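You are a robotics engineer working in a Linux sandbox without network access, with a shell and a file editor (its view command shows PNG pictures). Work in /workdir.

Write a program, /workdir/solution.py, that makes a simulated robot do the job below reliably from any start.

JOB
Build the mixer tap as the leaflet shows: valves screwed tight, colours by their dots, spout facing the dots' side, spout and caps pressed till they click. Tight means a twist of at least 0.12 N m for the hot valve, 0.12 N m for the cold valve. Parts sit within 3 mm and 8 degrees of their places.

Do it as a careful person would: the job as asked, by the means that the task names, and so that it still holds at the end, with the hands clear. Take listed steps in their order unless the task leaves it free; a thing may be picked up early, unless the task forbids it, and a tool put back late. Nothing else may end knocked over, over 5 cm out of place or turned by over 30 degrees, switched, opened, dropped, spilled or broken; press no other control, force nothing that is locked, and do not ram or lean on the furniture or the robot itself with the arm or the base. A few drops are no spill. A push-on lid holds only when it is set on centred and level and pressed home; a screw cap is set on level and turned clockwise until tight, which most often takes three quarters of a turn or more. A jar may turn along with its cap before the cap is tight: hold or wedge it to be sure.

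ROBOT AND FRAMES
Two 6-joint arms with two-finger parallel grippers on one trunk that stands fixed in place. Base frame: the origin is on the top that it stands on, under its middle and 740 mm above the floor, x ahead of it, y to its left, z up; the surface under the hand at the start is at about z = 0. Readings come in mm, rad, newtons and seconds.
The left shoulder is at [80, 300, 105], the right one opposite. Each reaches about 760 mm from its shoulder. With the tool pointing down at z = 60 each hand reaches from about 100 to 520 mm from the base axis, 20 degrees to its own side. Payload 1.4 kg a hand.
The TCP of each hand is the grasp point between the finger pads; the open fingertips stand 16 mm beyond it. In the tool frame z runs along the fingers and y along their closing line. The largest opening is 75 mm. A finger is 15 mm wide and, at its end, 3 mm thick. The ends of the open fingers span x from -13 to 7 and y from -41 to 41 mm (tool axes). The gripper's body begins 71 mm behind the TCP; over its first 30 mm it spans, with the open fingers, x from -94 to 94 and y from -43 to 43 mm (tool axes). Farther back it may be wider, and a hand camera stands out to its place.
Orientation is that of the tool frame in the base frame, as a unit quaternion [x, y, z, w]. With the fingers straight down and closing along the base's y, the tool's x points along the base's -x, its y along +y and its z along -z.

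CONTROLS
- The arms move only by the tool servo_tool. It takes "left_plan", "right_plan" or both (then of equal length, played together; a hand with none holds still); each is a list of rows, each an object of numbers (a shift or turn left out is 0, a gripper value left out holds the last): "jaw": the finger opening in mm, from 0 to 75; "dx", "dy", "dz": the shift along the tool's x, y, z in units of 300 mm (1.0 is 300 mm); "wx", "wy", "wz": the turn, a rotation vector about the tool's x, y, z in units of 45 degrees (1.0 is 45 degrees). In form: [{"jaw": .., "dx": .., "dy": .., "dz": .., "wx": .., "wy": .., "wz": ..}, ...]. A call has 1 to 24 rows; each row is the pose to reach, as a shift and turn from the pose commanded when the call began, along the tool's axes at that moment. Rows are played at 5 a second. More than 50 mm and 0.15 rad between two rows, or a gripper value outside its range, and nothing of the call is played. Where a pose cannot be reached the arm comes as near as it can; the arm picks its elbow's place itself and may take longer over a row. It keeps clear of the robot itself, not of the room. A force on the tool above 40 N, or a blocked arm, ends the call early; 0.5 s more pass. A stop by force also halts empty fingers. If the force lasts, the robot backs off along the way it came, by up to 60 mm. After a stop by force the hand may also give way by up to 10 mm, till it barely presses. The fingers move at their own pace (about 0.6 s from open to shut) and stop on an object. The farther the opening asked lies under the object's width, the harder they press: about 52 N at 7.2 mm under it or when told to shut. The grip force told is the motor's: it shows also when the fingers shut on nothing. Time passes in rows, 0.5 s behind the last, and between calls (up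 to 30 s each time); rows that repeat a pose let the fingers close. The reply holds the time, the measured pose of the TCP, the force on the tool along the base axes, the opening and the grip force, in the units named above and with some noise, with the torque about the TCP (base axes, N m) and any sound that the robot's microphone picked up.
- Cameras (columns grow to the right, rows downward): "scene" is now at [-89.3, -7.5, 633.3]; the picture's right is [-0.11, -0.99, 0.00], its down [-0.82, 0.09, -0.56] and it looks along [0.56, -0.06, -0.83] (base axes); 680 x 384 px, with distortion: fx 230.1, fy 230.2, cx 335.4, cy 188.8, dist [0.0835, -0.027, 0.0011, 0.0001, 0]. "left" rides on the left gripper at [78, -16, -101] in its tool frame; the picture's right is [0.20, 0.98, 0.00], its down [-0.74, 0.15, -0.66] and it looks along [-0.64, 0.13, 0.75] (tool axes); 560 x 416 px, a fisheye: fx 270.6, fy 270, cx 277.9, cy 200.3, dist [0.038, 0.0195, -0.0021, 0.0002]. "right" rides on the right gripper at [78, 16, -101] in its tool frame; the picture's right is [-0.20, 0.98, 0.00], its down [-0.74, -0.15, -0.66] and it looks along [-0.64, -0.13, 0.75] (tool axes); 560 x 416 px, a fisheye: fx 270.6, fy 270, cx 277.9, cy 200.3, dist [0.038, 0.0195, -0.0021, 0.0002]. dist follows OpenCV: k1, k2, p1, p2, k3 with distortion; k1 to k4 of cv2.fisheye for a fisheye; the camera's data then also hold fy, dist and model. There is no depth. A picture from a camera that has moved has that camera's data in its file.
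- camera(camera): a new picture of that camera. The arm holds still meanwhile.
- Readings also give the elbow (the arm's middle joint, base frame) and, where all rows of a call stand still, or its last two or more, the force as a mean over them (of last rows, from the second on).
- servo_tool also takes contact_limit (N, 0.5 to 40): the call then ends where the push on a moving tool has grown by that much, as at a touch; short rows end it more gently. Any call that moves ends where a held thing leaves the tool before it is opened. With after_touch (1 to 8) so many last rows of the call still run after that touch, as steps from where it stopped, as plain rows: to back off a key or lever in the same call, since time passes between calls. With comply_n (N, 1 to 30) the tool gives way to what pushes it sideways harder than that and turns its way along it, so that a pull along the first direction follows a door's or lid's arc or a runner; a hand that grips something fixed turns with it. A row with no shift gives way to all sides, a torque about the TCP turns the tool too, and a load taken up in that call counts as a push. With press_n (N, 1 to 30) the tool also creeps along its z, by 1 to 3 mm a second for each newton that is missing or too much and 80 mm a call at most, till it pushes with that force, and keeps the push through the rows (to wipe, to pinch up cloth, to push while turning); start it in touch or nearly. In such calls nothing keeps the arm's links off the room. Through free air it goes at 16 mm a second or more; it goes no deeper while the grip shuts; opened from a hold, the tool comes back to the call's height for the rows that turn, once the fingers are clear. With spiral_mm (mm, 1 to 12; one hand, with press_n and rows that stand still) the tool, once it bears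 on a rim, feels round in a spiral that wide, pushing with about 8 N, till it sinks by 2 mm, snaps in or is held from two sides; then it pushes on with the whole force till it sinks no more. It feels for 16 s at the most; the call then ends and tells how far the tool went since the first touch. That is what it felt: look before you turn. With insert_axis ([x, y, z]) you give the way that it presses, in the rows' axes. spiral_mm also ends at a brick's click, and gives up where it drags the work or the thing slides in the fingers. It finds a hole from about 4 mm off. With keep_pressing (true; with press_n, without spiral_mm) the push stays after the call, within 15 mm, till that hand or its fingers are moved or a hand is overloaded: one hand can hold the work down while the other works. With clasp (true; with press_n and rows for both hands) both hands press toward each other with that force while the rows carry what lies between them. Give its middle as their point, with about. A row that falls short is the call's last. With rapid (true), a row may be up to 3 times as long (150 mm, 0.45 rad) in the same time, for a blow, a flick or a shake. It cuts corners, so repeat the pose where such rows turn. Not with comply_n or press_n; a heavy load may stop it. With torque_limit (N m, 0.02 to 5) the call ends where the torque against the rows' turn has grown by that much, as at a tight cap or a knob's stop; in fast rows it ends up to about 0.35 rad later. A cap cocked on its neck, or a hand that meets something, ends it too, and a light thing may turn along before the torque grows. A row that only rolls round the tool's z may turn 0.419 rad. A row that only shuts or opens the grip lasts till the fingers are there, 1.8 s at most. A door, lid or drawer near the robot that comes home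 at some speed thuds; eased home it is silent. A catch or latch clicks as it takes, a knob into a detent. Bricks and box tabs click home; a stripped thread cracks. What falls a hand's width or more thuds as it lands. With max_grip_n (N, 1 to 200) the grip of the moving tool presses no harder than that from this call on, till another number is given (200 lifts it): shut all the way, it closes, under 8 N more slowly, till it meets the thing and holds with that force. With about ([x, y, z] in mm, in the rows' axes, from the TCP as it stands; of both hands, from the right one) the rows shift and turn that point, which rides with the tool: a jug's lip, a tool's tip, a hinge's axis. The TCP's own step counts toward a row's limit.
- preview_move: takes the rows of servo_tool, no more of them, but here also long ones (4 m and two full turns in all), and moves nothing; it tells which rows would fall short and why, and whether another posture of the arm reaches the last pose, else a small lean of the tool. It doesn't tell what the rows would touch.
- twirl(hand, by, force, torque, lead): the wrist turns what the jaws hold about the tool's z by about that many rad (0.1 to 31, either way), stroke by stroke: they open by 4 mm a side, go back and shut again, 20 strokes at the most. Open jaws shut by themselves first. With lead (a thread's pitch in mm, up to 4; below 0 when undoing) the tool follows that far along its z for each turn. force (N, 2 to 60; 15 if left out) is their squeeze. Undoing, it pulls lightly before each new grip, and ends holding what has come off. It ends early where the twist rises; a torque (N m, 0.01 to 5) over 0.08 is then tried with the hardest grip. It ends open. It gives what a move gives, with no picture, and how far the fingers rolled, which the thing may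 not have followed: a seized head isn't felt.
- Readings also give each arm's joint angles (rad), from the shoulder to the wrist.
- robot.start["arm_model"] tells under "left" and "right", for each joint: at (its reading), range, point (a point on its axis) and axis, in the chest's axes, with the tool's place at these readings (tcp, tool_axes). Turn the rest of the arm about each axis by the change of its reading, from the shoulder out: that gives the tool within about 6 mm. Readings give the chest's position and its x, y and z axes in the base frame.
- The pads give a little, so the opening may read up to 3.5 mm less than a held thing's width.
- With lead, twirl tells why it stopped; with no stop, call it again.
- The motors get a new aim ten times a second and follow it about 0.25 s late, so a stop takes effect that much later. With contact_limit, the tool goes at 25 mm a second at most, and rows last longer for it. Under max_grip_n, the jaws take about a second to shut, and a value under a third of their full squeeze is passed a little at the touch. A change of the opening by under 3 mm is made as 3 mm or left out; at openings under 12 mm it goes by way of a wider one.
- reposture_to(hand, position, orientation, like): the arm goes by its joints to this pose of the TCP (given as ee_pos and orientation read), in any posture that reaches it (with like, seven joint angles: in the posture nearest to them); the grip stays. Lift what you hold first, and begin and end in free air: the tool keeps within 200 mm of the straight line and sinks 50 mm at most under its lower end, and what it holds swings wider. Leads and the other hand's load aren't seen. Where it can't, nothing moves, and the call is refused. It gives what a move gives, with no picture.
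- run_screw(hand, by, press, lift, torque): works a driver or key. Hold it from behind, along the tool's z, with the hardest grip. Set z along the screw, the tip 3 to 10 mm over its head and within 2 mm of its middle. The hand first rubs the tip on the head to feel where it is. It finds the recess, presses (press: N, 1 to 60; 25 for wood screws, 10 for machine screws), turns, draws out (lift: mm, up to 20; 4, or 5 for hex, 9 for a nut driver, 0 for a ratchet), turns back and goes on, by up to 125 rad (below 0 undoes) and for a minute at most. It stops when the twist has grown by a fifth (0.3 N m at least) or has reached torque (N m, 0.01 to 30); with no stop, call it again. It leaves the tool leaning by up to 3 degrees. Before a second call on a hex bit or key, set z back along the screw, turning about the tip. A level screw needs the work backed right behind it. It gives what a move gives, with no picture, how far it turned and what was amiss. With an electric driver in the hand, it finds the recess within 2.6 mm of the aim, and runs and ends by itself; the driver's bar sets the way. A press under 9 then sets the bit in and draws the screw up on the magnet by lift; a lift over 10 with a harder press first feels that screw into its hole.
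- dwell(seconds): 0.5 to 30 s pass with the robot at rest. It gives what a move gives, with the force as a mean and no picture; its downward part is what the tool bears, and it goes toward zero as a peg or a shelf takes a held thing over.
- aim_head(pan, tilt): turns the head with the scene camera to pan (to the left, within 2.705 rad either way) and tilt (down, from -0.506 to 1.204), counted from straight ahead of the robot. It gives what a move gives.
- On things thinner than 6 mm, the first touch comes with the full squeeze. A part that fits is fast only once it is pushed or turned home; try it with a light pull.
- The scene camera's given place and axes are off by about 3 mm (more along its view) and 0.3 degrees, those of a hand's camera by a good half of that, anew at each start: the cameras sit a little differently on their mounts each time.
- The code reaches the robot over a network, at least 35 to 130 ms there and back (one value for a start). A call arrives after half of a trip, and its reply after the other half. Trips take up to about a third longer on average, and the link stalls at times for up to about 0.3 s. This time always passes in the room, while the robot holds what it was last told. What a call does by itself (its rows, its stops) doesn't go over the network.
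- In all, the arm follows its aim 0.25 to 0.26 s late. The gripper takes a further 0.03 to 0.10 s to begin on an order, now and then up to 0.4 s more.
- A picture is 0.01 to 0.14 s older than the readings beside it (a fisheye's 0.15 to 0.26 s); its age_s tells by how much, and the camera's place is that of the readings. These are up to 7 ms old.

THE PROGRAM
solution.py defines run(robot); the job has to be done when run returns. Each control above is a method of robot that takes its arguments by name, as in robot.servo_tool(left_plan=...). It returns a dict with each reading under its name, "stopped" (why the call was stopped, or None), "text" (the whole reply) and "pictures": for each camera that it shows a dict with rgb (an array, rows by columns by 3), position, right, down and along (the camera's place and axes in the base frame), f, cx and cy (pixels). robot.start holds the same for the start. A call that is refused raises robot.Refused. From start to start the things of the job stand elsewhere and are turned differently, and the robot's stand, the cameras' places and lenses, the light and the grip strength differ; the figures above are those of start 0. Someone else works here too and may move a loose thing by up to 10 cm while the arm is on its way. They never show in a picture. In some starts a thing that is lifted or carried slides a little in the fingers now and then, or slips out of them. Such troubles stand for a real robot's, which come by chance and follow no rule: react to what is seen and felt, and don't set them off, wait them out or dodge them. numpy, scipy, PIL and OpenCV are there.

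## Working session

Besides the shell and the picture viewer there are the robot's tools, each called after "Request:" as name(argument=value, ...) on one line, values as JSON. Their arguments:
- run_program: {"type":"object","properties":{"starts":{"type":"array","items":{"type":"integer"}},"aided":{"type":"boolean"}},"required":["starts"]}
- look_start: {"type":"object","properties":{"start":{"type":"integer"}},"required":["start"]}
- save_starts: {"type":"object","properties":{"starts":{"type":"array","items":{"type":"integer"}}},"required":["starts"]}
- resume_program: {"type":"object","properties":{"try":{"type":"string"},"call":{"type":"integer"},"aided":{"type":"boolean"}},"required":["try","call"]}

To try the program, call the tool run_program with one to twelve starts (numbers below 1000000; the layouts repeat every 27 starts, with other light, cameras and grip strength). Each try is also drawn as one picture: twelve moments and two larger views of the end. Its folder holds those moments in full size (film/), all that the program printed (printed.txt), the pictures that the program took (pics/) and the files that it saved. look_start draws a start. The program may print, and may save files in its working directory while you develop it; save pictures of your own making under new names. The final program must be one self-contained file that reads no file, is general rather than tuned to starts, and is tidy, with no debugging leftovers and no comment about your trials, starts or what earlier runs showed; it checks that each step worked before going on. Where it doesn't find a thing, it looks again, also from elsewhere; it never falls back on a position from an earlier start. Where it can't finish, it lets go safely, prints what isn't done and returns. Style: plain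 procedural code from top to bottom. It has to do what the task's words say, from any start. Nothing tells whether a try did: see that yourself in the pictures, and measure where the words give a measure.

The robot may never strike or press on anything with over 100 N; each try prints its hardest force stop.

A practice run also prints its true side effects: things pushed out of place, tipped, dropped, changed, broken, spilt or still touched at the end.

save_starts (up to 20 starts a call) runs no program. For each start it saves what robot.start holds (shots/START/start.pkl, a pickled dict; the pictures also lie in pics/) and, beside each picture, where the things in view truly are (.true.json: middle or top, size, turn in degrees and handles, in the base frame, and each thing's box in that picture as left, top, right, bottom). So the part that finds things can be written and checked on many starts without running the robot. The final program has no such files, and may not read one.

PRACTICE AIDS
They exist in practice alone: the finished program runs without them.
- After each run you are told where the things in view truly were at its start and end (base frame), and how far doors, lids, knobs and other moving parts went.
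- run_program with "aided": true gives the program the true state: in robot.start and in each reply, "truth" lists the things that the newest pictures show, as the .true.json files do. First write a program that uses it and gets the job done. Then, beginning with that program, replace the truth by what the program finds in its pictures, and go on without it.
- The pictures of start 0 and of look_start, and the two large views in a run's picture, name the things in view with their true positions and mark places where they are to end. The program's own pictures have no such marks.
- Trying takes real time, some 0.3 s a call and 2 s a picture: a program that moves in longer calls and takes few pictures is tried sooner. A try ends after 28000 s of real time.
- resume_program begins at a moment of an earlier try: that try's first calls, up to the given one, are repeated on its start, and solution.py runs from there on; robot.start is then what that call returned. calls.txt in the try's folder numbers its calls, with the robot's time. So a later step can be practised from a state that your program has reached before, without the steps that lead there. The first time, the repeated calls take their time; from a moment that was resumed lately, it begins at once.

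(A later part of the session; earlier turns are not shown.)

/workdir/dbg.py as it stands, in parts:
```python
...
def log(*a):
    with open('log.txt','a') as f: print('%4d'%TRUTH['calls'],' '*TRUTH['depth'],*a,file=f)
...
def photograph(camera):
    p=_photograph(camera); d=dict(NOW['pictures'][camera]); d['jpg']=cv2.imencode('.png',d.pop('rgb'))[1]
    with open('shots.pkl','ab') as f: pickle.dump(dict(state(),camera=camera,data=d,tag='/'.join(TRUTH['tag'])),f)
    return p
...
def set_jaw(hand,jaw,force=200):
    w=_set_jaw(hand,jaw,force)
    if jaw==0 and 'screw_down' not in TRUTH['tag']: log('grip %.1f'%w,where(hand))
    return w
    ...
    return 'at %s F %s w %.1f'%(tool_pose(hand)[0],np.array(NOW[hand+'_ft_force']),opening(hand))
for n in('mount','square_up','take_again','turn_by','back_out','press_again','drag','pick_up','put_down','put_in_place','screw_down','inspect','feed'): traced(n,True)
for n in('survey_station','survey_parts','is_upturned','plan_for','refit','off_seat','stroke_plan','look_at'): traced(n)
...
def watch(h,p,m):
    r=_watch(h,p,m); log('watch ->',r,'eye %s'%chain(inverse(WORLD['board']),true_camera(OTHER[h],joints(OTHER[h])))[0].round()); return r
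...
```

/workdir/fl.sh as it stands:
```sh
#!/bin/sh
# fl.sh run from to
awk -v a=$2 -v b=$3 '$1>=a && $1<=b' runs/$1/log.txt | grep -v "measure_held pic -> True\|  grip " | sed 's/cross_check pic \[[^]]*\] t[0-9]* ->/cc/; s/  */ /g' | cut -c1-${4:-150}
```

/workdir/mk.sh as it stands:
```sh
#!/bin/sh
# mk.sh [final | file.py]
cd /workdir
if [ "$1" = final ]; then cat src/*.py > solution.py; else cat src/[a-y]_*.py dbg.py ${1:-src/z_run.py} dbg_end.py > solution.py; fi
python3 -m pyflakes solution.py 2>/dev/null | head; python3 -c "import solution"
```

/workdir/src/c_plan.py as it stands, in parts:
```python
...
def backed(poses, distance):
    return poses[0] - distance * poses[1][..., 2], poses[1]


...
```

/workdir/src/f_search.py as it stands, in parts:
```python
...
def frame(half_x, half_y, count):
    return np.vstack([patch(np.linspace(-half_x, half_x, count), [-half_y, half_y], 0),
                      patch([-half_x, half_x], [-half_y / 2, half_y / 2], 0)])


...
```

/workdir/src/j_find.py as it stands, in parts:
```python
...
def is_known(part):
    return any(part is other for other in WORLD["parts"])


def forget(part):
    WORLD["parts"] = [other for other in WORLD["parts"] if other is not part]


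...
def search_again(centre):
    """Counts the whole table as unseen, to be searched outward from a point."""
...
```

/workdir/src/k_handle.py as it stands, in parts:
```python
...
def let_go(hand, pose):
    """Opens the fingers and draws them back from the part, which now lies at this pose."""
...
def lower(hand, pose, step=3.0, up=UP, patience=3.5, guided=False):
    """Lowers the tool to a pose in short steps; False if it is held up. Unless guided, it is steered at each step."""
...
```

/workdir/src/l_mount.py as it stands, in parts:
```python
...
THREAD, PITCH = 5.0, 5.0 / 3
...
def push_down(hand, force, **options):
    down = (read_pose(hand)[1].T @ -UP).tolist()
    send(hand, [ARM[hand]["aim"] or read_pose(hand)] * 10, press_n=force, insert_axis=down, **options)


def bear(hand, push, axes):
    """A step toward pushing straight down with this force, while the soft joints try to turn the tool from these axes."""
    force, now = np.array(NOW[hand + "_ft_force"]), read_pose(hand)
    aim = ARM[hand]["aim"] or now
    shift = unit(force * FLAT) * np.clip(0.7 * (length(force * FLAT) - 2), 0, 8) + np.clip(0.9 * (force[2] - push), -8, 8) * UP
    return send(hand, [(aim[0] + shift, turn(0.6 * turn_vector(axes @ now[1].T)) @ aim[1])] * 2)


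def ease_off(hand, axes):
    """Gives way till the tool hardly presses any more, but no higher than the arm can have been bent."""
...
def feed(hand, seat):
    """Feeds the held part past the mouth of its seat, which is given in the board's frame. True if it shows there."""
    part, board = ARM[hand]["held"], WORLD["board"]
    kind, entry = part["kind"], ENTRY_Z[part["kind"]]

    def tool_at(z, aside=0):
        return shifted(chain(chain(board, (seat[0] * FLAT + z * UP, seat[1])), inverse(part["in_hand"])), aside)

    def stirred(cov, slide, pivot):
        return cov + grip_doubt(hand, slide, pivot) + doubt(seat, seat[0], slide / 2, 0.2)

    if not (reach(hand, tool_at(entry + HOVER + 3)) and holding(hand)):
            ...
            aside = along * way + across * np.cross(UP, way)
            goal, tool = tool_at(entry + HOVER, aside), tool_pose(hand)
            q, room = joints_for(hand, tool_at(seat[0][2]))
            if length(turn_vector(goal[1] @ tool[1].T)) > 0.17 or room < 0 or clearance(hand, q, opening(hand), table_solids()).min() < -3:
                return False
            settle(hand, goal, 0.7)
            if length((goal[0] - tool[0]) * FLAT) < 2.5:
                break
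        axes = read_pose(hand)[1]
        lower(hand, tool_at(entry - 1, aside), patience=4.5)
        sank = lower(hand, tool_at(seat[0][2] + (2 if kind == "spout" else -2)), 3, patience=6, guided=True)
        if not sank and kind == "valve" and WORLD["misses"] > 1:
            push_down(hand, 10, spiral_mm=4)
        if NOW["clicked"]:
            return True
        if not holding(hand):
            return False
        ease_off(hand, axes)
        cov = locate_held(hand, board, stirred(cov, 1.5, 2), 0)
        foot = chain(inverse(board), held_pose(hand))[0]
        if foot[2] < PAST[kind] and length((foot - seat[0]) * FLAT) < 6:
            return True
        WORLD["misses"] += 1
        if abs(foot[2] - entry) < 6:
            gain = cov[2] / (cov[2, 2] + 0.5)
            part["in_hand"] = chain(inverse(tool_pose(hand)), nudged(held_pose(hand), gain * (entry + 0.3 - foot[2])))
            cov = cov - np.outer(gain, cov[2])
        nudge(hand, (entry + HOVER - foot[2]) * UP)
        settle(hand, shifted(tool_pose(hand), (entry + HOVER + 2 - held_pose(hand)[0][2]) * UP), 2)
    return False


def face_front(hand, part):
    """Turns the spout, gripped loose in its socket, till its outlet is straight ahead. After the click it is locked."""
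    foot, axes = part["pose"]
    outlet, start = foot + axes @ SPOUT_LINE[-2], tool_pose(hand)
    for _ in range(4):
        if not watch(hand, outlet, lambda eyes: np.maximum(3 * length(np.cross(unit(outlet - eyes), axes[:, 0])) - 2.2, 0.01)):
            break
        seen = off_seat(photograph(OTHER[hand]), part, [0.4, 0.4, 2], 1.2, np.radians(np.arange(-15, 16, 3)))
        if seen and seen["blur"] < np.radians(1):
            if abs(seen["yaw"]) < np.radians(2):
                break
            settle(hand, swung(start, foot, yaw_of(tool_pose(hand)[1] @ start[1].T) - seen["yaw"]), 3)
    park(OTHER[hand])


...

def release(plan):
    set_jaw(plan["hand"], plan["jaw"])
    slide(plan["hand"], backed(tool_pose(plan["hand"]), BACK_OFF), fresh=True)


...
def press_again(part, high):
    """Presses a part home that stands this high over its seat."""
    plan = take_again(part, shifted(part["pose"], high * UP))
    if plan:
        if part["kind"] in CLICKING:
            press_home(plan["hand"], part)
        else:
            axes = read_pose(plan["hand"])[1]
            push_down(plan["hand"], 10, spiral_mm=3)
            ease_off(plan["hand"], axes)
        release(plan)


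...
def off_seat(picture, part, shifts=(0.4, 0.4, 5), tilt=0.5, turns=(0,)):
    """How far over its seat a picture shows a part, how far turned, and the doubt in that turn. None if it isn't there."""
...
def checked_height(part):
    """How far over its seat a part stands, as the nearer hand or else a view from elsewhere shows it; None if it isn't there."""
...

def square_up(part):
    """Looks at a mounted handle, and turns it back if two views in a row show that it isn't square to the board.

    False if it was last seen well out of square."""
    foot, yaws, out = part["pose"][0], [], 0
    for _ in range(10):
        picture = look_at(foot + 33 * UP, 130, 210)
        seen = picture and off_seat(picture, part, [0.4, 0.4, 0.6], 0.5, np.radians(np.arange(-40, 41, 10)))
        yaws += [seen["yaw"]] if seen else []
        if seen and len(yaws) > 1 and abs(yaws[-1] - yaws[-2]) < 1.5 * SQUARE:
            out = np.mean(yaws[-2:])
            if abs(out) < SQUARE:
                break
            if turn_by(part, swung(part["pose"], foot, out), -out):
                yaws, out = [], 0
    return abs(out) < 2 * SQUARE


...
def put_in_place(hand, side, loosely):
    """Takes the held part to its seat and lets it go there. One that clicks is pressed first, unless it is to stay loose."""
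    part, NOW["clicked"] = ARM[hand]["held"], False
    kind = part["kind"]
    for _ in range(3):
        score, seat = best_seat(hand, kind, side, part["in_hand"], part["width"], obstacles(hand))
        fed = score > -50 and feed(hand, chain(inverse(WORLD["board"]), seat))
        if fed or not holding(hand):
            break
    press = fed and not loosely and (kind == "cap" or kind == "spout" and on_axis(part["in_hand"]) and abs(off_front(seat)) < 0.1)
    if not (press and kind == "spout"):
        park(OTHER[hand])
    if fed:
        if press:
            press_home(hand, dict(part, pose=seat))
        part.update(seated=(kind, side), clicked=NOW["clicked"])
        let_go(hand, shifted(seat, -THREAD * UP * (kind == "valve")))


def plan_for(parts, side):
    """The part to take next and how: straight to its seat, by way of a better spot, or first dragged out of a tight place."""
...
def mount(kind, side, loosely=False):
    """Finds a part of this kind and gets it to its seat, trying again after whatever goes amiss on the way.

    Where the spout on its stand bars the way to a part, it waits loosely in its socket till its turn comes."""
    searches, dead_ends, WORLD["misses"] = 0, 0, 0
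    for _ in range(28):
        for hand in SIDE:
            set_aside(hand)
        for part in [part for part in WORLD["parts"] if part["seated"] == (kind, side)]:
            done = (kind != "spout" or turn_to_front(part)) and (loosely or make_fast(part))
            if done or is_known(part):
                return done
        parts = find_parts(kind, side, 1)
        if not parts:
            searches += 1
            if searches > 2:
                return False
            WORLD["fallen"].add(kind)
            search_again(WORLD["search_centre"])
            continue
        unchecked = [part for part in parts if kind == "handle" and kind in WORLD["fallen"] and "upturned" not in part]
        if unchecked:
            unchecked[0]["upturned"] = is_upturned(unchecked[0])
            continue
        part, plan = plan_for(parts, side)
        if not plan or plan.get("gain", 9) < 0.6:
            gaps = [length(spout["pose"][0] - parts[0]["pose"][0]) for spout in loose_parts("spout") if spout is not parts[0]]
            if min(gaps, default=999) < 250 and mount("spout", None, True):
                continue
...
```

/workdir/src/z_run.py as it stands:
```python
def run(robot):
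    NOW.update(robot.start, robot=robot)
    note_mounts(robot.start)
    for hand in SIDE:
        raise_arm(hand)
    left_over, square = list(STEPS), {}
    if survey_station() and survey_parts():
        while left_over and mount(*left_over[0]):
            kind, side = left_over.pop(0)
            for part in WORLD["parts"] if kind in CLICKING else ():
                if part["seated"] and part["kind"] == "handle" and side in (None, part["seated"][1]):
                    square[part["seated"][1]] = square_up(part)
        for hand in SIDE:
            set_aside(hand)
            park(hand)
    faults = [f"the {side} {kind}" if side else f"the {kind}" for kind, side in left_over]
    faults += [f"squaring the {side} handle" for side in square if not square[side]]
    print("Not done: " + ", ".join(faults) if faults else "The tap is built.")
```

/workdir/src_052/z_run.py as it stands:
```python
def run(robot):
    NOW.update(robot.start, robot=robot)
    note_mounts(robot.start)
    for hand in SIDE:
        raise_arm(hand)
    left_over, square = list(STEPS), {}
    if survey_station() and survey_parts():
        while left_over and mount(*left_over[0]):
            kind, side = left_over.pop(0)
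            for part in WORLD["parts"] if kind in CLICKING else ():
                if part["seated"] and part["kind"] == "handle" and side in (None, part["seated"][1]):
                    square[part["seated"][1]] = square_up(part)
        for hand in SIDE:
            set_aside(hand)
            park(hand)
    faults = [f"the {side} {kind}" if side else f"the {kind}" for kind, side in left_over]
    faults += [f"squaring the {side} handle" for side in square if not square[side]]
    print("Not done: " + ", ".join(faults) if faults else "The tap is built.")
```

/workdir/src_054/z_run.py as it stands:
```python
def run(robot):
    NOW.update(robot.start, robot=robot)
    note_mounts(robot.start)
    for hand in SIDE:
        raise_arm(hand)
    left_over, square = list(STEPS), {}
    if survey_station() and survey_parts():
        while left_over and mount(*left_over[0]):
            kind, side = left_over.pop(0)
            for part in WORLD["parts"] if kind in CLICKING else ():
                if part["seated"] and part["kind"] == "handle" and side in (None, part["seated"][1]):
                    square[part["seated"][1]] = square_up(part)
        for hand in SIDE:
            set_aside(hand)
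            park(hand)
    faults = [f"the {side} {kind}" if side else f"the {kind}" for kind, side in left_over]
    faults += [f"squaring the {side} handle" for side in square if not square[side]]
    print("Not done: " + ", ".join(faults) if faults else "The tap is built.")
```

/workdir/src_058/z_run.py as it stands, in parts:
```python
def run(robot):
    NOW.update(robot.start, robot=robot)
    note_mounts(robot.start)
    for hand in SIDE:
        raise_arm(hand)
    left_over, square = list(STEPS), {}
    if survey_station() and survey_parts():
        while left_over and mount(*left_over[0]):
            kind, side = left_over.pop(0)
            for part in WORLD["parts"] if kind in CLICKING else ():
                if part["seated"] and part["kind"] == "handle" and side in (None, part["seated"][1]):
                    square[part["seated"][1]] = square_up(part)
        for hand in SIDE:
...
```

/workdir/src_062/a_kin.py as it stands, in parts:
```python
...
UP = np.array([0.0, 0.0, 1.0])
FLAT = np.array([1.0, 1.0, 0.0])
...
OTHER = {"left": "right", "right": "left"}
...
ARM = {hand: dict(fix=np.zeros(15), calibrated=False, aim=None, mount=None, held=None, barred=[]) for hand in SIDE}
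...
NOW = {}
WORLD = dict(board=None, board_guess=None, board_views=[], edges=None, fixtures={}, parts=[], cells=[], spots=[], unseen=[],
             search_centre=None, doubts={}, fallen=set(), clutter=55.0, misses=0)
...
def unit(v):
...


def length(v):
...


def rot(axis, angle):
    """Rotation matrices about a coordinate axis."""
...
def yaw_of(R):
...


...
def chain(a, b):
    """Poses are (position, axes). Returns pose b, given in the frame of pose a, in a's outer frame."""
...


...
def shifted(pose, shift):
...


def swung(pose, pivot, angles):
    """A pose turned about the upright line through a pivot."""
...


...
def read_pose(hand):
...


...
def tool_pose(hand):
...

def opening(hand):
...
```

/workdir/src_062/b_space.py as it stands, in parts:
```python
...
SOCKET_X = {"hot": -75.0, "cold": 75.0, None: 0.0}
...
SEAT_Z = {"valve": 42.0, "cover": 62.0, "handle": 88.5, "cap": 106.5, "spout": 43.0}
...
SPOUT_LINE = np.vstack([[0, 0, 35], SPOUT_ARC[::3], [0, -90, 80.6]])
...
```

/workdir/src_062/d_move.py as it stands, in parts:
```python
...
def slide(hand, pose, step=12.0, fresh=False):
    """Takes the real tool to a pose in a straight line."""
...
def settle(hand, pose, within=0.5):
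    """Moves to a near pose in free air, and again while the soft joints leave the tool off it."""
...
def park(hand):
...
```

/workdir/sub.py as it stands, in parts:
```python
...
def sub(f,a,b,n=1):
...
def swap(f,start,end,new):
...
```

```bash
cd /workdir && grep -n "grip 6.8" runs/071_start92/log.txt | head -3; ./fl.sh 071_start92 545 660 190 | head -90; grep -n "def best_seat" -A16 src/c_plan.py; grep -n "^SEAT_Z\|^ENTRY_Z\|^PAST\|^HOVER\|^SOCKET_X\|^BACK_OFF" src/*.py
```

```text
296: 590     grip 6.8 at [286.4 115.3 101.1] F [-4.5  5.3  7.7] w 6.8
323: 629     grip 6.8 at [283.  116.6 102.3] F [3.7 4.1 6.8] w 6.8
330: 639    grip 6.8 at [284.2 117.2 107.8] F [-3.7  3.6 -3.5] w 6.8
 548 observe own -> sd 0.6 b0.3 foot [74.1 1.6 70.1] t2.4 y-90.1 [ 74.7 -2.7 106. ] y89 t1
 551 observe own -> sd 0.5 b0.2 foot [78.2 -0.1 67.7] t0.5 y-89.7 [ 78.2 -3.5 105. ] y89 t2
 557 lower right [275. 123.3 98. ] t127 -> True at [274.4 123. 98.2] F [ 2.2 1.5 -0.5] w 23.6
 560 lower right [277. 125. 83.] t127 3 -> False at [273.4 123.6 96.7] F [-0.2 -0.7 4.5] w 23.6
 561 STOP stopped in row 10 (right hand): it sank and bears again, or is held from two sides; the commanded pose is now the measured one 
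 561 at stop [('at [278.5 122.9 82.5] F [-2.6 -0.7 0.8] w 23.6', [-0.03, 0.01, 0.02])]
 561 PRESS spiral at [278.5 122.9 82.5] F [-2.6 -0.7 0.8] w 23.6 ['the right tool went since the first touch: [3.6, 0.0, -14.8]', 'stopped in row 10 (right hand): it sank and bears again, or
 563 observe own -> sd 0.7 b0.3 foot [74.2 -3.1 45.4] t4.6 y-90.6 [75.4 -3.4 82. ] y82 t0
 563 nudge_up
 568 observe own -> sd 0.6 b0.2 foot [72.4 0.4 57.3] t3.9 y-90.3 [75.4 -3.4 82. ] y58 t0
 572 observe own -> sd 1.0 b0.2 foot [75.5 3.7 71.1] t4.1 y-90.6 [75.4 -3.4 81. ] y45 t0
 574 watch -> True eye [ 93. -103. 241.]
 575 observe oth -> None b0.4 foot [75.7 3.6 71.1] t4.2 y-90.9 [75.4 -3.4 81. ] y45 t0
 579 observe own -> sd 0.9 b? foot [73.6 0.7 69.4] t0.5 y-90.7 [75.4 -3.4 81. ] y47 t0
 580 observe oth -> None b0.4 foot [73.6 0.7 69.4] t0.5 y-90.7 [75.4 -3.4 81. ] y47 t0
 585 lower right [276. 126.4 102.1] t135 -> False at [275.1 125.7 109.8] F [ 18.8 -22.6 3.7] w 6.4
 588 lower right [275.3 124. 87.1] t135 3 -> False at [274.3 126.5 108.3] F [ 19.8 -30.4 8.4] w 6.4
 589 PRESS spiral at [286.4 115.3 101.1] F [-3.8 4.6 6.5] w 6.8 ['the right tool went since the first touch: [1.8, -2.4, -4.0]']
 591 STOP refused row 1 steps farther than a row can; nothing moved
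 591 at stop [('at [286.4 115.3 101.1] F [-4.5 5.3 7.7] w 6.8', [-0.24, 0.06, 0.03])]
 592 STOP refused row 1 steps farther than a row can; nothing moved
 592 at stop [('at [286.4 115.3 101.1] F [-4.5 5.3 7.7] w 6.8', [-0.24, 0.06, 0.03])]
 593 STOP refused row 1 steps farther than a row can; nothing moved
 593 at stop [('at [286.4 115.3 101.1] F [-4.5 5.3 7.7] w 6.8', [-0.24, 0.06, 0.03])]
 595 observe own -> None b0.3 foot [72. 0.1 63.9] t18.1 y-91.8 [75.4 -3.4 81. ] y51 t0
 596 observe oth -> None b0.4 foot [72. 0.1 63.9] t18.1 y-91.8 [75.4 -3.4 81. ] y51 t0
 596 nudge_up
 601 observe own -> sd 0.9 b0.3 foot [72. 12.2 62.7] t2.2 y-92.3 [75.4 -3.4 82. ] y52 t0
 602 observe oth -> None b0.4 foot [72. 12.2 62.7] t2.2 y-92.3 [75.4 -3.4 82. ] y52 t0
 604 watch -> True eye [ -15. -122. 276.]
 605 observe oth -> None b0.9 foot [72. 12.1 62.7] t2.1 y-92.2 [75.4 -3.4 82. ] y52 t0
 606 watch -> True eye [ -8. -72. 227.]
 607 observe oth -> None b0.6 foot [72. 12.1 62.7] t2.1 y-92.2 [75.4 -3.4 82. ] y52 t0
 611 observe own -> sd 1.7 b0.3 foot [76.3 5.5 60.9] t3.3 y-89.6 [75.4 -3.4 82. ] y54 t0
 612 observe oth -> None b0.6 foot [76.3 5.5 60.9] t3.3 y-89.6 [75.4 -3.4 82. ] y54 t0
 614 watch -> True eye [ 83. -94. 233.]
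 615 observe oth -> None b0.3 foot [76.4 5.5 60.9] t3.3 y-89.6 [75.4 -3.4 82. ] y54 t0
 619 observe own -> None b? foot [74.9 5.1 63.5] t2.1 y-90.4 [75.4 -3.4 82. ] y54 t0
 620 observe oth -> None b0.3 foot [74.9 5.1 63.5] t2.1 y-90.4 [75.4 -3.4 82. ] y54 t0
 625 lower right [274.9 125.7 106.1] t122 -> False at [275.6 125.7 109.1] F [ 15.4 -30.2 -5.4] w 6.8
 627 STOP stopped in row 2 (right hand): the force on the tool passed its limit at 42 N (the readings are from after the stop); the commanded pose is now the measured one 
 627 at stop [('at [278.7 121. 106.1] F [11.7 -5.3 4.3] w 6.8', [-0.22, 0.02, 0.07])]
 627 lower right [274.8 125.8 91.1] t122 3 -> False at [278.7 121. 106.1] F [11.7 -5.3 4.3] w 6.8
 628 PRESS spiral at [283.1 116.6 102.3] F [5. 4.7 6.6] w 6.8 ['the right tool went since the first touch: [0.2, -1.4, -1.4]', 'stops so far: 1, the hardest at 42 N']
 631 observe own -> sd 1.3 b0.3 foot [76.9 24.2 58.5] t16.8 y-93.3 [75.4 -3.4 81. ] y53 t0
 632 observe oth -> None b0.3 foot [76.9 24.2 58.5] t16.8 y-93.3 [75.4 -3.4 81. ] y53 t0
 632 nudge_up
 637 observe own -> sd 0.8 b0.3 foot [77.1 20.3 66. ] t17.2 y-92.8 [75.4 -3.4 82. ] y55 t0
 638 observe oth -> None b0.3 foot [77.1 20.3 66. ] t17.2 y-92.8 [75.4 -3.4 82. ] y55 t0
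 638 feed -> False 
 643 put_in_place -> None 
 644 put_down right [170.5 227.7 15.9] t98
 645 STOP stopped in row 11 (right hand): the held thing left the tool; the commanded pose is now the measured one 
 645 at stop [('at [241.9 146.5 126.7] F [0.5 0.8 0. ] w 0.0', [0.0, -0.02, 0.01])]
 645 put_down -> False 
 651 look_at [201.3 163. 0. ] 240 330 -> pic 
 654 look_at [201.3 92.3 0. ] 240 330 -> pic 
 656 look_at [236.7 57. 0. ] 240 330 -> pic 
 658 look_at [307.4 57. 0. ] 240 330 -> pic 
 660 look_at [342.7 92.3 0. ] 240 330 -> pic 
143:def best_seat(hand, kind, side, in_hand, width, solids):
144-    """The best pose for a held part at its place on the board, and its score.
145-
146-    A valve first rests on top of its thread. The spout may go in at any turn if need be, and be turned afterward."""
147-    turns = YAWS if kind == "spout" else SYMMETRY[kind]
148-    seats = chain(WORLD["board"], (np.tile([SOCKET_X[side], 0, SEAT_Z[kind] + 5 * (kind == "valve")], (len(turns), 1)), rot(2, turns)))
149-    score = rate_places(hand, kind, in_hand, width, seats, ENTRY_Z[kind] + HOVER + 3 - seats[0][0, 2], solids)
150-    if kind == "spout":
151-        pressed = rate(hand, shifted(chain(seats, inverse(in_hand)), -SINK * UP), width, solids)
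152-        score += np.where(np.abs(turns) < 0.01, np.maximum(pressed, -3.5) / 2 + 0.4, -3 - np.abs(turns) / 3)
153-    return score.max(), some(seats, score.argmax())
154-
155-
156-def direct_plan(part, pose, side):
157-    """The best pick, with either hand, from which the part can go straight to its seat."""
158-    best = None
159-    for hand in working_hands():
src/b_space.py:5:SOCKET_X = {"hot": -75.0, "cold": 75.0, None: 0.0}
src/b_space.py:8:SEAT_Z = {"valve": 42.0, "cover": 62.0, "handle": 88.5, "cap": 106.5, "spout": 43.0}
src/c_plan.py:4:BACK_OFF = 45.0
src/c_plan.py:8:ENTRY_Z = {"valve": SOCKET_TOP, "cover": STEM_TOP, "handle": STEM_TOP, "cap": STEM_TOP, "spout": SOCKET_TOP}
src/c_plan.py:9:HOVER = 7.0
src/c_plan.py:12:PAST = {"valve": 55.0, "cover": 80.0, "handle": 92.0, "cap": 109.8, "spout": 56.0}
```

```bash
cd /workdir && cp -r src src_071 && cat > ed.py <<'E'
from sub import *
swap('l_mount','def face_front','def release','''def front_error(hand, part):
    """How far the free hand's camera shows the held spout turned from facing the dots' side; None if it shows it too poorly."""
    seen = off_seat(photograph(OTHER[hand]), part, [0.4, 0.4, 2], 1.2, np.radians(np.arange(-15, 16, 3)))
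    return seen["yaw"] if seen and seen["blur"] < np.radians(1) else None


def face_front(hand, part):
    """Turns the spout, gripped loose in its socket, till its outlet is straight ahead. True if the free hand has it in view.

    From close above a lean can't be told from a turn, so it is sighted from well before or behind."""
    foot, axes = part["pose"]
    outlet, start, error = foot + axes @ SPOUT_LINE[-2], tool_pose(hand), None

    def merit(eyes):
        in_line = np.maximum(3 * length(np.cross(unit(outlet - eyes), axes[:, 0])) - 2.2, 0.01)
        return in_line * (length((eyes - foot) * FLAT) > 200)

    for _ in range(4):
        if error is None and watch(hand, outlet, merit):
            error = front_error(hand, part)
    for _ in range(4):
        if abs(error or 0) > np.radians(1.5):
            settle(hand, swung(start, foot, yaw_of(tool_pose(hand)[1] @ start[1].T) - 0.7 * error), 3)
            error = front_error(hand, part)
    return error is not None


def press_home(hand, part):
    """Pushes the held part down, harder step by step, till there is a click. Then takes the push off.

    The push tends to turn the spout, which the click locks, so the free hand watches it meanwhile."""
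    watched = part["kind"] == "spout" and not NOW["clicked"] and face_front(hand, part)
    (start, axes), push, twist = read_pose(hand), 6.0, 0.0
    for step in range(45):
        if NOW["clicked"] or length((read_pose(hand)[0] - start) * [2, 2, 1]) > 32 or not bear(hand, push, rot(2, twist) @ axes):
            break
        push += 2 if length(NOW[hand + "_ft_force"] * FLAT) < 7 else 0.3
        if watched and step % 2 and not NOW["clicked"]:
            twist = np.clip(twist - 0.6 * np.clip(front_error(hand, part) or 0, -0.04, 0.04), -0.09, 0.09)
    ease_off(hand, axes)
    park(OTHER[hand])


''')
sub('l_mount','push_down(hand, 10, spiral_mm=4)','push_down(hand, 5, spiral_mm=4)')
sub('l_mount','''which is given in the board's frame. True if it shows there."""''','''which is given in the board's frame.

    True if it shows there, or if a valve stays behind and the fingers slide up to its stem as they rise."""''')
sub('l_mount','''        axes = read_pose(hand)[1]
        lower(hand, tool_at(entry - 1''','''        axes, width = read_pose(hand)[1], opening(hand)
        lower(hand, tool_at(entry - 1''')
sub('l_mount','''[2]) * UP), 2)
    return False
''','''[2]) * UP), 2)
        if kind == "valve" and 3 < opening(hand) < width - 8:
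            return True
    return False
''')
sub('l_mount','''def square_up(part):''','''def look_on_seat(kind, side):
    """Counts a part that has gone missing as seated if it shows on its seat."""
    seat = chain(WORLD["board"], (np.array([SOCKET_X[side], 0, SEAT_Z[kind]]), np.eye(3)))
    part = dict(kind=kind, side=side if kind in ("valve", "cap") else None, pose=seat, seated=(kind, side), clicked=NOW["clicked"])
    WORLD["parts"].append(part)
    if checked_height(part) is None:
        forget(part)


def square_up(part):''')
sub('l_mount','''        let_go(hand, shifted(seat, -THREAD * UP * (kind == "valve")))
''','''        let_go(hand, shifted(seat, -THREAD * UP * (kind == "valve")))
    elif not is_known(part):
        look_on_seat(kind, side)
''')
sub('l_mount','''            WORLD["fallen"].add(kind)
            search_again(WORLD["search_centre"])
''','''            WORLD["fallen"].add(kind)
            search_again(WORLD["search_centre"])
            look_on_seat(kind, side)
''')
sub('l_mount','''    searches, dead_ends, WORLD["misses"] = 0, 0, 0
''','''    searches, dead_ends, WORLD["misses"], NOW["clicked"] = 0, 0, 0, False
''')
E
python3 ed.py && grep -n "def table_solids" -A14 src/b_space.py && grep -n "def obstacles" -A12 src/b_space.py && grep -n '"range"\]' src/*.py | head -30
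```

```text
141:def table_solids(*without):
142-    """The fixtures and every part that is not in a hand, less the parts and fixtures' poses named."""
143-    things = [(name.split()[0], pose, pose) for name, pose in WORLD["fixtures"].items()]
144-    things += [(part["kind"], part["pose"], part) for part in WORLD["parts"] if part["pose"]]
145-    return [s for kind, pose, thing in things if not any(thing is w for w in without) for s in moved(SOLIDS[kind], pose)]
146-
147-
148-def obstacles(hand, *without, other=None):
149-    """All that an arm has to keep clear of besides the post, with the other arm at these joint readings or where it is."""
150-    other = joints(OTHER[hand]) if other is None else other
151-    return table_solids(*without) + arm_mount(OTHER[hand]) + arm_solids(OTHER[hand], other) + held_solids([OTHER[hand]])
152-
153-
154-def load_balls(kind, in_hand):
155-    balls = BALLS[kind].copy()
148:def obstacles(hand, *without, other=None):
149-    """All that an arm has to keep clear of besides the post, with the other arm at these joint readings or where it is."""
150-    other = joints(OTHER[hand]) if other is None else other
151-    return table_solids(*without) + arm_mount(OTHER[hand]) + arm_solids(OTHER[hand], other) + held_solids([OTHER[hand]])
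152-
153-
154-def load_balls(kind, in_hand):
155-    balls = BALLS[kind].copy()
156-    balls[:, :3] = in_hand[0] + balls[:, :3] @ in_hand[1].T
157-    return balls
158-
159-
160-def least_gap(P, radii, solids):
src/j_find.py:170:        elif new["range"] < max(same[0]["range"], 230):
src/j_find.py:218:        part["range"] = 999
src/j_find.py:220:        if part["range"] < CLOSE or not is_known(part):
src/j_find.py:244:        sure = [part for part in loose_parts(kind, side) if part["range"] < CLOSE]
src/j_find.py:245:        unsure = [part for part in loose_parts(kind, side) if part["range"] >= CLOSE]
src/j_find.py:249:            inspect(min(unsure, key=lambda part: part["range"]))
src/k_handle.py:145:    part["range"] = 0 if part.get("in_stand") else 999
src/k_handle.py:166:    part["range"] = 999
src/k_handle.py:222:    part["range"] = 999
src/l_mount.py:485:                part["range"] = 0 if part.get("in_stand") else 999
```

```bash
cd /workdir && cat > ed.py <<'E'
from sub import *
sub('l_mount','push_down(plan["hand"], 10, spiral_mm=3)','push_down(plan["hand"], 6, spiral_mm=3)')
E
python3 ed.py && sed -i "s/'mount','square_up'/'mount','look_on_seat','square_up'/" dbg.py && cat > t_drop.py <<'E'
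_lower2=lower; DONE=set()
def lower(hand,*a,**k):
    r=_lower2(hand,*a,**k)
    h=ARM[hand]['held']
    if k.get('guided') and r and h and h['kind'] not in DONE and not NOW['clicked']:
        DONE.add(h['kind']); log('FORCED RELEASE',h['kind'])
        set_jaw(hand,opening(hand)+10); slide(hand,backed(tool_pose(hand),45),step=8,fresh=True)
    return r
E
cat src/z_run.py >> t_drop.py; ./mk.sh t_drop.py; cat dbg_end.py
```

```text
_run=run
def run(robot):
    try: _run(robot)
    except Exception: log(traceback.format_exc()); print(traceback.format_exc()[-600:])
    log('cpu',time.process_time())
```

Request:
run_program(starts=[109,96,102], aided=true)

```text
start 109: the program ran to its end; ended at 1513 s after 749 calls; force stops 0; side effects: none; picture: runs/072_start109/film.png
truly, at the start (base frame, mm): valve cover middle [399.0, 325.0, 13.0], turned -24.0 degrees; cross handle middle [599.0, 221.0, 9.0], turned -46.0 degrees; valve cover middle [303.0, -82.0, 13.0], turned -9.0 degrees; cross handle middle [175.0, 197.0, 9.0], turned -112.0 degrees; hot valve middle [396.0, 221.0, 11.0], turned -8.0 degrees; index cap middle [-62.0, -72.0, 6.0], turned 146.0 degrees; cold valve middle [477.0, 367.0, 11.0], turned -41.0 degrees; index cap middle [525.0, 437.0, 6.0], turned -129.0 degrees; spout middle [189.0, -104.0, 88.0], turned -135.0 degrees; tap leaflet middle [565.0, -37.0, 133.0], turned -131.0 degrees
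truly, at the end (base frame, mm): valve cover middle [202.0, 60.0, 75.0], turned -10.0 degrees; cross handle middle [308.0, 166.0, 97.0], turned -47.0 degrees; valve cover middle [308.0, 166.0, 75.0], turned 141.0 degrees; cross handle middle [201.0, 60.0, 98.0], turned -134.0 degrees; index cap middle [308.0, 166.0, 113.0], turned 161.0 degrees; index cap middle [202.0, 60.0, 113.0], turned 156.0 degrees; spout middle [224.0, 143.0, 123.0], turned -135.0 degrees
The tap is built.

start 96: the program ran to its end; ended at 1689 s after 853 calls; force stops 0; side effects: none; picture: runs/072_start96/film.png
truly, at the start (base frame, mm): valve cover middle [249.0, 156.0, 13.0], turned 21.0 degrees; cross handle middle [580.0, 496.0, 9.0], turned -52.0 degrees; valve cover middle [379.0, -23.0, 13.0], turned 162.0 degrees; cross handle middle [167.0, 187.0, 9.0], turned -108.0 degrees; hot valve middle [522.0, 127.0, 11.0], turned 98.0 degrees; index cap middle [82.0, -47.0, 6.0], turned -76.0 degrees; cold valve middle [610.0, 202.0, 11.0], turned 36.0 degrees; index cap middle [455.0, 376.0, 6.0], turned 42.0 degrees; spout middle [260.0, -104.0, 88.0], turned -135.0 degrees; tap leaflet middle [525.0, -131.0, 133.0], turned -130.0 degrees
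truly, at the end (base frame, mm): valve cover middle [378.0, 167.0, 75.0], turned 77.0 degrees; cross handle middle [272.0, 60.0, 97.0], turned -134.0 degrees; valve cover middle [273.0, 60.0, 75.0], turned 161.0 degrees; cross handle middle [378.0, 166.0, 97.0], turned -137.0 degrees; index cap middle [378.0, 166.0, 113.0], turned -74.0 degrees; index cap middle [272.0, 60.0, 113.0], turned -48.0 degrees; spout middle [295.0, 144.0, 123.0], turned -136.0 degrees
The tap is built.

start 102: the program ran to its end; ended at 5398 s after 1776 calls; force stops 0; side effects: none; picture: runs/072_start102/film.png
truly, at the start (base frame, mm): valve cover middle [569.0, 309.0, 13.0], turned 151.0 degrees; cross handle middle [235.0, 176.0, 9.0], turned 179.0 degrees; valve cover middle [346.0, -48.0, 13.0], turned 90.0 degrees; cross handle middle [105.0, 156.0, 9.0], turned 91.0 degrees; hot valve middle [498.0, 104.0, 11.0], turned 24.0 degrees; index cap middle [-41.0, -125.0, 6.0], turned 128.0 degrees; cold valve middle [607.0, 135.0, 11.0], turned 136.0 degrees; index cap middle [559.0, 392.0, 6.0], turned 138.0 degrees; spout middle [224.0, -139.0, 88.0], turned -135.0 degrees; tap leaflet middle [497.0, -186.0, 133.0], turned -143.0 degrees
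truly, at the end (base frame, mm): valve cover middle [237.0, 25.0, 75.0], turned -17.0 degrees; cross handle middle [343.0, 131.0, 97.0], turned -134.0 degrees; valve cover middle [343.0, 131.0, 75.0], turned 2.0 degrees; cross handle middle [237.0, 25.0, 97.0], turned -139.0 degrees; index cap middle [343.0, 131.0, 113.0], turned 143.0 degrees; cold valve middle [237.0, 25.0, 77.0], turned 154.0 degrees; index cap middle [242.0, 12.0, 112.0], turned 112.0 degrees; spout middle [224.0, -139.0, 88.0], turned -135.0 degrees
Not done: the cold cap, the spout
```

```bash
cd /workdir; for s in 109 96 102; do echo == $s; grep -n "FORCED\|look_on_seat\|mount ->\|STOP" runs/072_start$s/log.txt | cut -c1-150 | head -40; done; grep -n "mount cap cold" runs/072_start102/log.txt
```

```text
== 109
61: 197    STOP stopped in row 19 (left hand): the torque grew by the amount asked; the commanded pose is now the measured one 
63: 198    STOP stopped in row 2 (left hand): the torque grew by the amount asked; the commanded pose is now the measured one 
67: 201  mount -> True 
104: 260     FORCED RELEASE valve
107: 265    look_on_seat valve cold
113: 271    look_on_seat -> None 
117: 309    STOP stopped in row 17 (left hand): the torque grew by the amount asked; the commanded pose is now the measured one 
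119: 310    STOP stopped in row 2 (left hand): the torque grew by the amount asked; the commanded pose is now the measured one 
123: 313  mount -> True 
141: 357     FORCED RELEASE cover
144: 360    look_on_seat cover hot
146: 361    look_on_seat -> None 
149: 362  mount -> True 
171: 410  mount -> True 
196: 458  mount -> True 
219: 507     FORCED RELEASE handle
222: 510    look_on_seat handle cold
224: 511    look_on_seat -> None 
227: 512  mount -> True 
260: 562  mount -> True 
303: 624  mount -> True 
330: 667     FORCED RELEASE spout
333: 671    look_on_seat spout None
335: 672    look_on_seat -> None 
371: 719  mount -> True 
== 96
41: 143     FORCED RELEASE valve
44: 146    look_on_seat valve hot
50: 153    look_on_seat -> None 
54: 190    STOP stopped in row 24 (left hand): the torque grew by the amount asked; the commanded pose is now the measured one 
56: 191    STOP stopped in row 3 (left hand): the torque grew by the amount asked; the commanded pose is now the measured one 
60: 194  mount -> True 
146: 367    STOP stopped in row 18 (left hand): the torque grew by the amount asked; the commanded pose is now the measured one 
148: 368    STOP stopped in row 2 (left hand): the torque grew by the amount asked; the commanded pose is now the measured one 
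152: 371  mount -> True 
174: 419  mount -> True 
196: 467  mount -> True 
215: 502     FORCED RELEASE handle
218: 507    look_on_seat handle hot
220: 508    look_on_seat -> None 
223: 509  mount -> True 
255: 565  mount -> True 
268: 580     STOP stopped in row 5 (right hand): the held thing left the tool; the commanded pose is now the measured one 
272: 581    look_on_seat cap hot
277: 589    look_on_seat -> None 
318: 655  mount -> True 
354: 701  mount -> True 
434: 821  mount -> True 
== 102
136: 332     FORCED RELEASE valve
139: 337    look_on_seat valve hot
143: 341    look_on_seat -> None 
147: 381    STOP stopped in row 15 (left hand): the torque grew by the amount asked; the commanded pose is now the measured one 
149: 382    STOP stopped in row 2 (left hand): the torque grew by the amount asked; the commanded pose is now the measured one 
153: 385  mount -> True 
195: 491    STOP stopped in row 15 (right hand): the torque grew by the amount asked; the commanded pose is now the measured one 
197: 492    STOP stopped in row 2 (right hand): the torque grew by the amount asked; the commanded pose is now the measured one 
201: 495  mount -> True 
218: 537     FORCED RELEASE cover
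221: 540    look_on_seat cover hot
223: 541    look_on_seat -> None 
226: 542  mount -> True 
249: 593  mount -> True 
268: 628     FORCED RELEASE handle
271: 633    look_on_seat handle hot
273: 634    look_on_seat -> None 
276: 635  mount -> True 
293: 655     STOP None ["right hand out of reach, approached as far as the arm can: row 1 (row 1: the arm would meet the robot's body; short by 6.0 mm
302: 671     STOP None ["right hand out of reach, approached as far as the arm can: row 1 (row 1: the arm would meet the robot's body; short by 6.0 mm
328: 715  mount -> True 
362: 768  mount -> True 
393: 815     FORCED RELEASE cap
396: 820    look_on_seat cap cold
402: 827    look_on_seat -> None 
481:1147   look_on_seat cap cold
486:1152   look_on_seat -> None 
560:1439   look_on_seat cap cold
565:1444   look_on_seat -> None 
647:1774  mount -> False 
370: 775  mount cap cold
```

```bash
cd /workdir && for s in 109 96; do awk '/face_front (left|right)/{f=1} f' runs/072_start$s/log.txt | grep "off_seat pic  spout\|face_front ->\|watch\|press_home ->\|push\|SOUND" | sed 's/ t0 \[0.40.*\] ->/ ->/; s/  */ /g; s/spout \[[^]]*\]//' | cut -c1-140; done; ./fl.sh 072_start102 800 830 170
```

```text
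 693 watch -> True eye [ 29. -226. 282.]
 694 off_seat pic  -> [-0.90, 0.003, 0.2] 
 694 face_front -> True ['[ 2.9 -47.4 123. ] y0 t2']
 695 push at [260.8 105.9 91. ] F [ 2.4 -0.9 5.1] w 18.2 turn [ 0.4 0. -0.1]
 696 push at [261. 106.1 90.2] F [-1.4 -5.7 6.7] w 18.2 turn [0.7 0.5 0. ]
 697 off_seat pic  -> [-0.35, 0.003, 0.2] 
 698 push at [260.5 105.7 90. ] F [ 4. -3.5 7.9] w 18.2 turn [ 1.6 0.5 -0. ]
 699 push at [261.2 105.6 89.2] F [-0.5 -5.3 9.4] w 18.2 turn [1.9 0.8 0.5]
 700 off_seat pic  -> [-0.76, 0.013, 0.2] 
 701 push at [261.1 105.2 88.6] F [ 2.9 -3.7 12.9] w 18.2 turn [2.9 0.8 0.7]
 702 push at [261.2 105.1 88.2] F [ 2.8 -5.7 14.5] w 18.2 turn [3.8 0.8 0.7]
 703 off_seat pic  -> [-0.80, 0.005, 0.2] 
 704 push at [261.8 104.5 87.8] F [ 0. -4.3 13.2] w 18.2 turn [4.9 1. 1.2]
 705 push at [261.3 104.9 86.7] F [ 2.3 -6.3 19.4] w 18.2 turn [5.8 1.6 1.3]
 706 off_seat pic  -> [-0.63, 0.001, 0.2] 
 707 push at [261.3 104.8 86.6] F [ 1.2 -6.6 19.6] w 18.2 turn [6.8 1.8 1.7]
 708 push at [261.3 104.6 85.8] F [ 2.2 -7.6 21. ] w 18.2 turn [8. 1.9 2.2]
 709 off_seat pic  -> [-0.79, 0.011, 0.2] 
 710 push at [261.5 104.1 85.2] F [-0.3 -6.2 21. ] w 18.2 turn [9. 2.2 2.8]
 711 SOUND heard: snap
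 716 press_home -> None at [265.6 101.8 88. ] F [-2.2 5.2 3.2] w 18.2
 719 off_seat pic  t0 -> [-1.01, -0.008, 0.2] 
 785 watch -> True eye [ 33. -235. 297.]
 786 off_seat pic  -> [2.91, 0.010, 0.3] 
 786 face_front -> True ['[ 1.1 -45. 136. ] y0 t1']
 787 push at [327.2 106.3 132.5] F [-0.9 0.4 -0.8] w 18.1 turn [ 0.7 -0.1 0.1]
 788 push at [326.6 106.8 127.1] F [-0.4 -1.4 4.7] w 18.1 turn [ 0.9 -0.3 0. ]
 789 off_seat pic  -> [-0.02, -0.001, 0.3] 
 790 push at [325.9 107.6 126.3] F [-3.1 -5.8 8. ] w 18.1 turn [ 1.2 -0.5 0.2]
 791 push at [326.2 107.3 125.8] F [-3. -6.3 6.7] w 18.1 turn [ 2.3 -0.7 0.7]
 792 off_seat pic  -> [0.11, 0.004, 0.2] 
 793 push at [325.8 107.8 125. ] F [-1.4 -6. 9.9] w 18.1 turn [ 3.9 -1.6 0.9]
 794 push at [326.3 107.8 124.9] F [-3.5 -5.9 9.4] w 18.1 turn [ 4.6 -1.7 1.2]
 795 off_seat pic  -> [-0.12, 0.003, 0.2] 
 796 push at [326.1 108.5 123.8] F [-2.9 -7.3 13.2] w 18.1 turn [ 6.1 -2.3 1.5]
 797 push at [325.8 108.4 123.5] F [-3.3 -6.3 11.3] w 18.1 turn [ 7.4 -3.2 1.7]
 798 off_seat pic  -> [-0.07, 0.003, 0.2] 
 799 push at [325.6 108.3 122.8] F [-3.3 -6.1 12.8] w 18.1 turn [ 8.5 -4. 2. ]
 800 push at [325.5 108.8 121.3] F [-3.9 -6.7 17.1] w 18.1 turn [ 9.9 -4.9 2.1]
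 801 off_seat pic  -> [-0.41, -0.007, 0.2] 
 802 push at [325.2 108.3 120.9] F [-2.5 -6.5 13.5] w 18.1 turn [10.8 -5.3 2.2]
 803 push at [326.3 107.1 116.7] F [-3.6 -5.6 18.5] w 18.1 turn [11.7 -5.7 2.1]
 804 off_seat pic  -> [-0.10, -0.008, 0.2] 
 805 push at [326.2 107.2 114.5] F [-4.4 -6.6 20.1] w 18.1 turn [13. -6.3 2.1]
 806 push at [324.4 108.3 114.2] F [-5.1 -8.9 19.1] w 18.1 turn [13.9 -6.8 2.3]
 807 off_seat pic  -> [-0.56, 0.003, 0.2] 
 808 push at [323.2 106.6 111.8] F [-2.3 -4.8 20.6] w 18.1 turn [14.8 -7.3 2.4]
 809 SOUND heard: snap
 818 press_home -> None at [325.3 101.9 122.7] F [4. 6.5 2.5] w 18.5
 821 off_seat pic  t0 -> [-2.23, -0.027, 0.3] 
 800 observe own -> sd 1.9 b0.3 foot [ 75.9 -3.7 120.6] t7.5 y90.1 [ 76.6 -3.2 126. ] y-102 t1
 801 observe oth -> None b1.8 foot [ 75.9 -3.7 120.6] t7.5 y90.1 [ 76.6 -3.2 126. ] y-102 t1
 802 watch -> True eye [269. -34. 289.]
 803 observe oth -> None b0.7 foot [ 75.9 -3.8 120.6] t7.5 y90.1 [ 76.6 -3.2 126. ] y-102 t1
 810 lower left [236.2 26.5 129.2] t153 -> False at [236.9 25.9 131.2] F [-0.6 0.7 9. ] w 17.8
 815 lower left [236.2 26.5 122.7] t153 3 -> True at [242.5 17.3 122.6] F [-1.6 1.2 15.8] w 17.8
 815 FORCED RELEASE cap
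 818 feed -> False 
 820 look_on_seat cap cold
 821 off_seat pic cold cap [240.4 22.9 106.5] t0 -> None 
 824 look_at [240.4 22.9 112.5] 150 220 cold cap [240.4 22.9 106.5] t0 -> pic 
 824 off_seat pic cold cap [240.4 22.9 106.5] t0 -> None 
 827 look_at [240.4 22.9 112.5] 200 280 cold cap [240.4 22.9 106.5] t0 -> pic 
 827 off_seat pic cold cap [240.4 22.9 106.5] t0 -> None 
 827 look_on_seat -> None 
 827 put_in_place -> None 
```

```bash
cd /workdir && ./mk.sh
```

```text
(no output)
```

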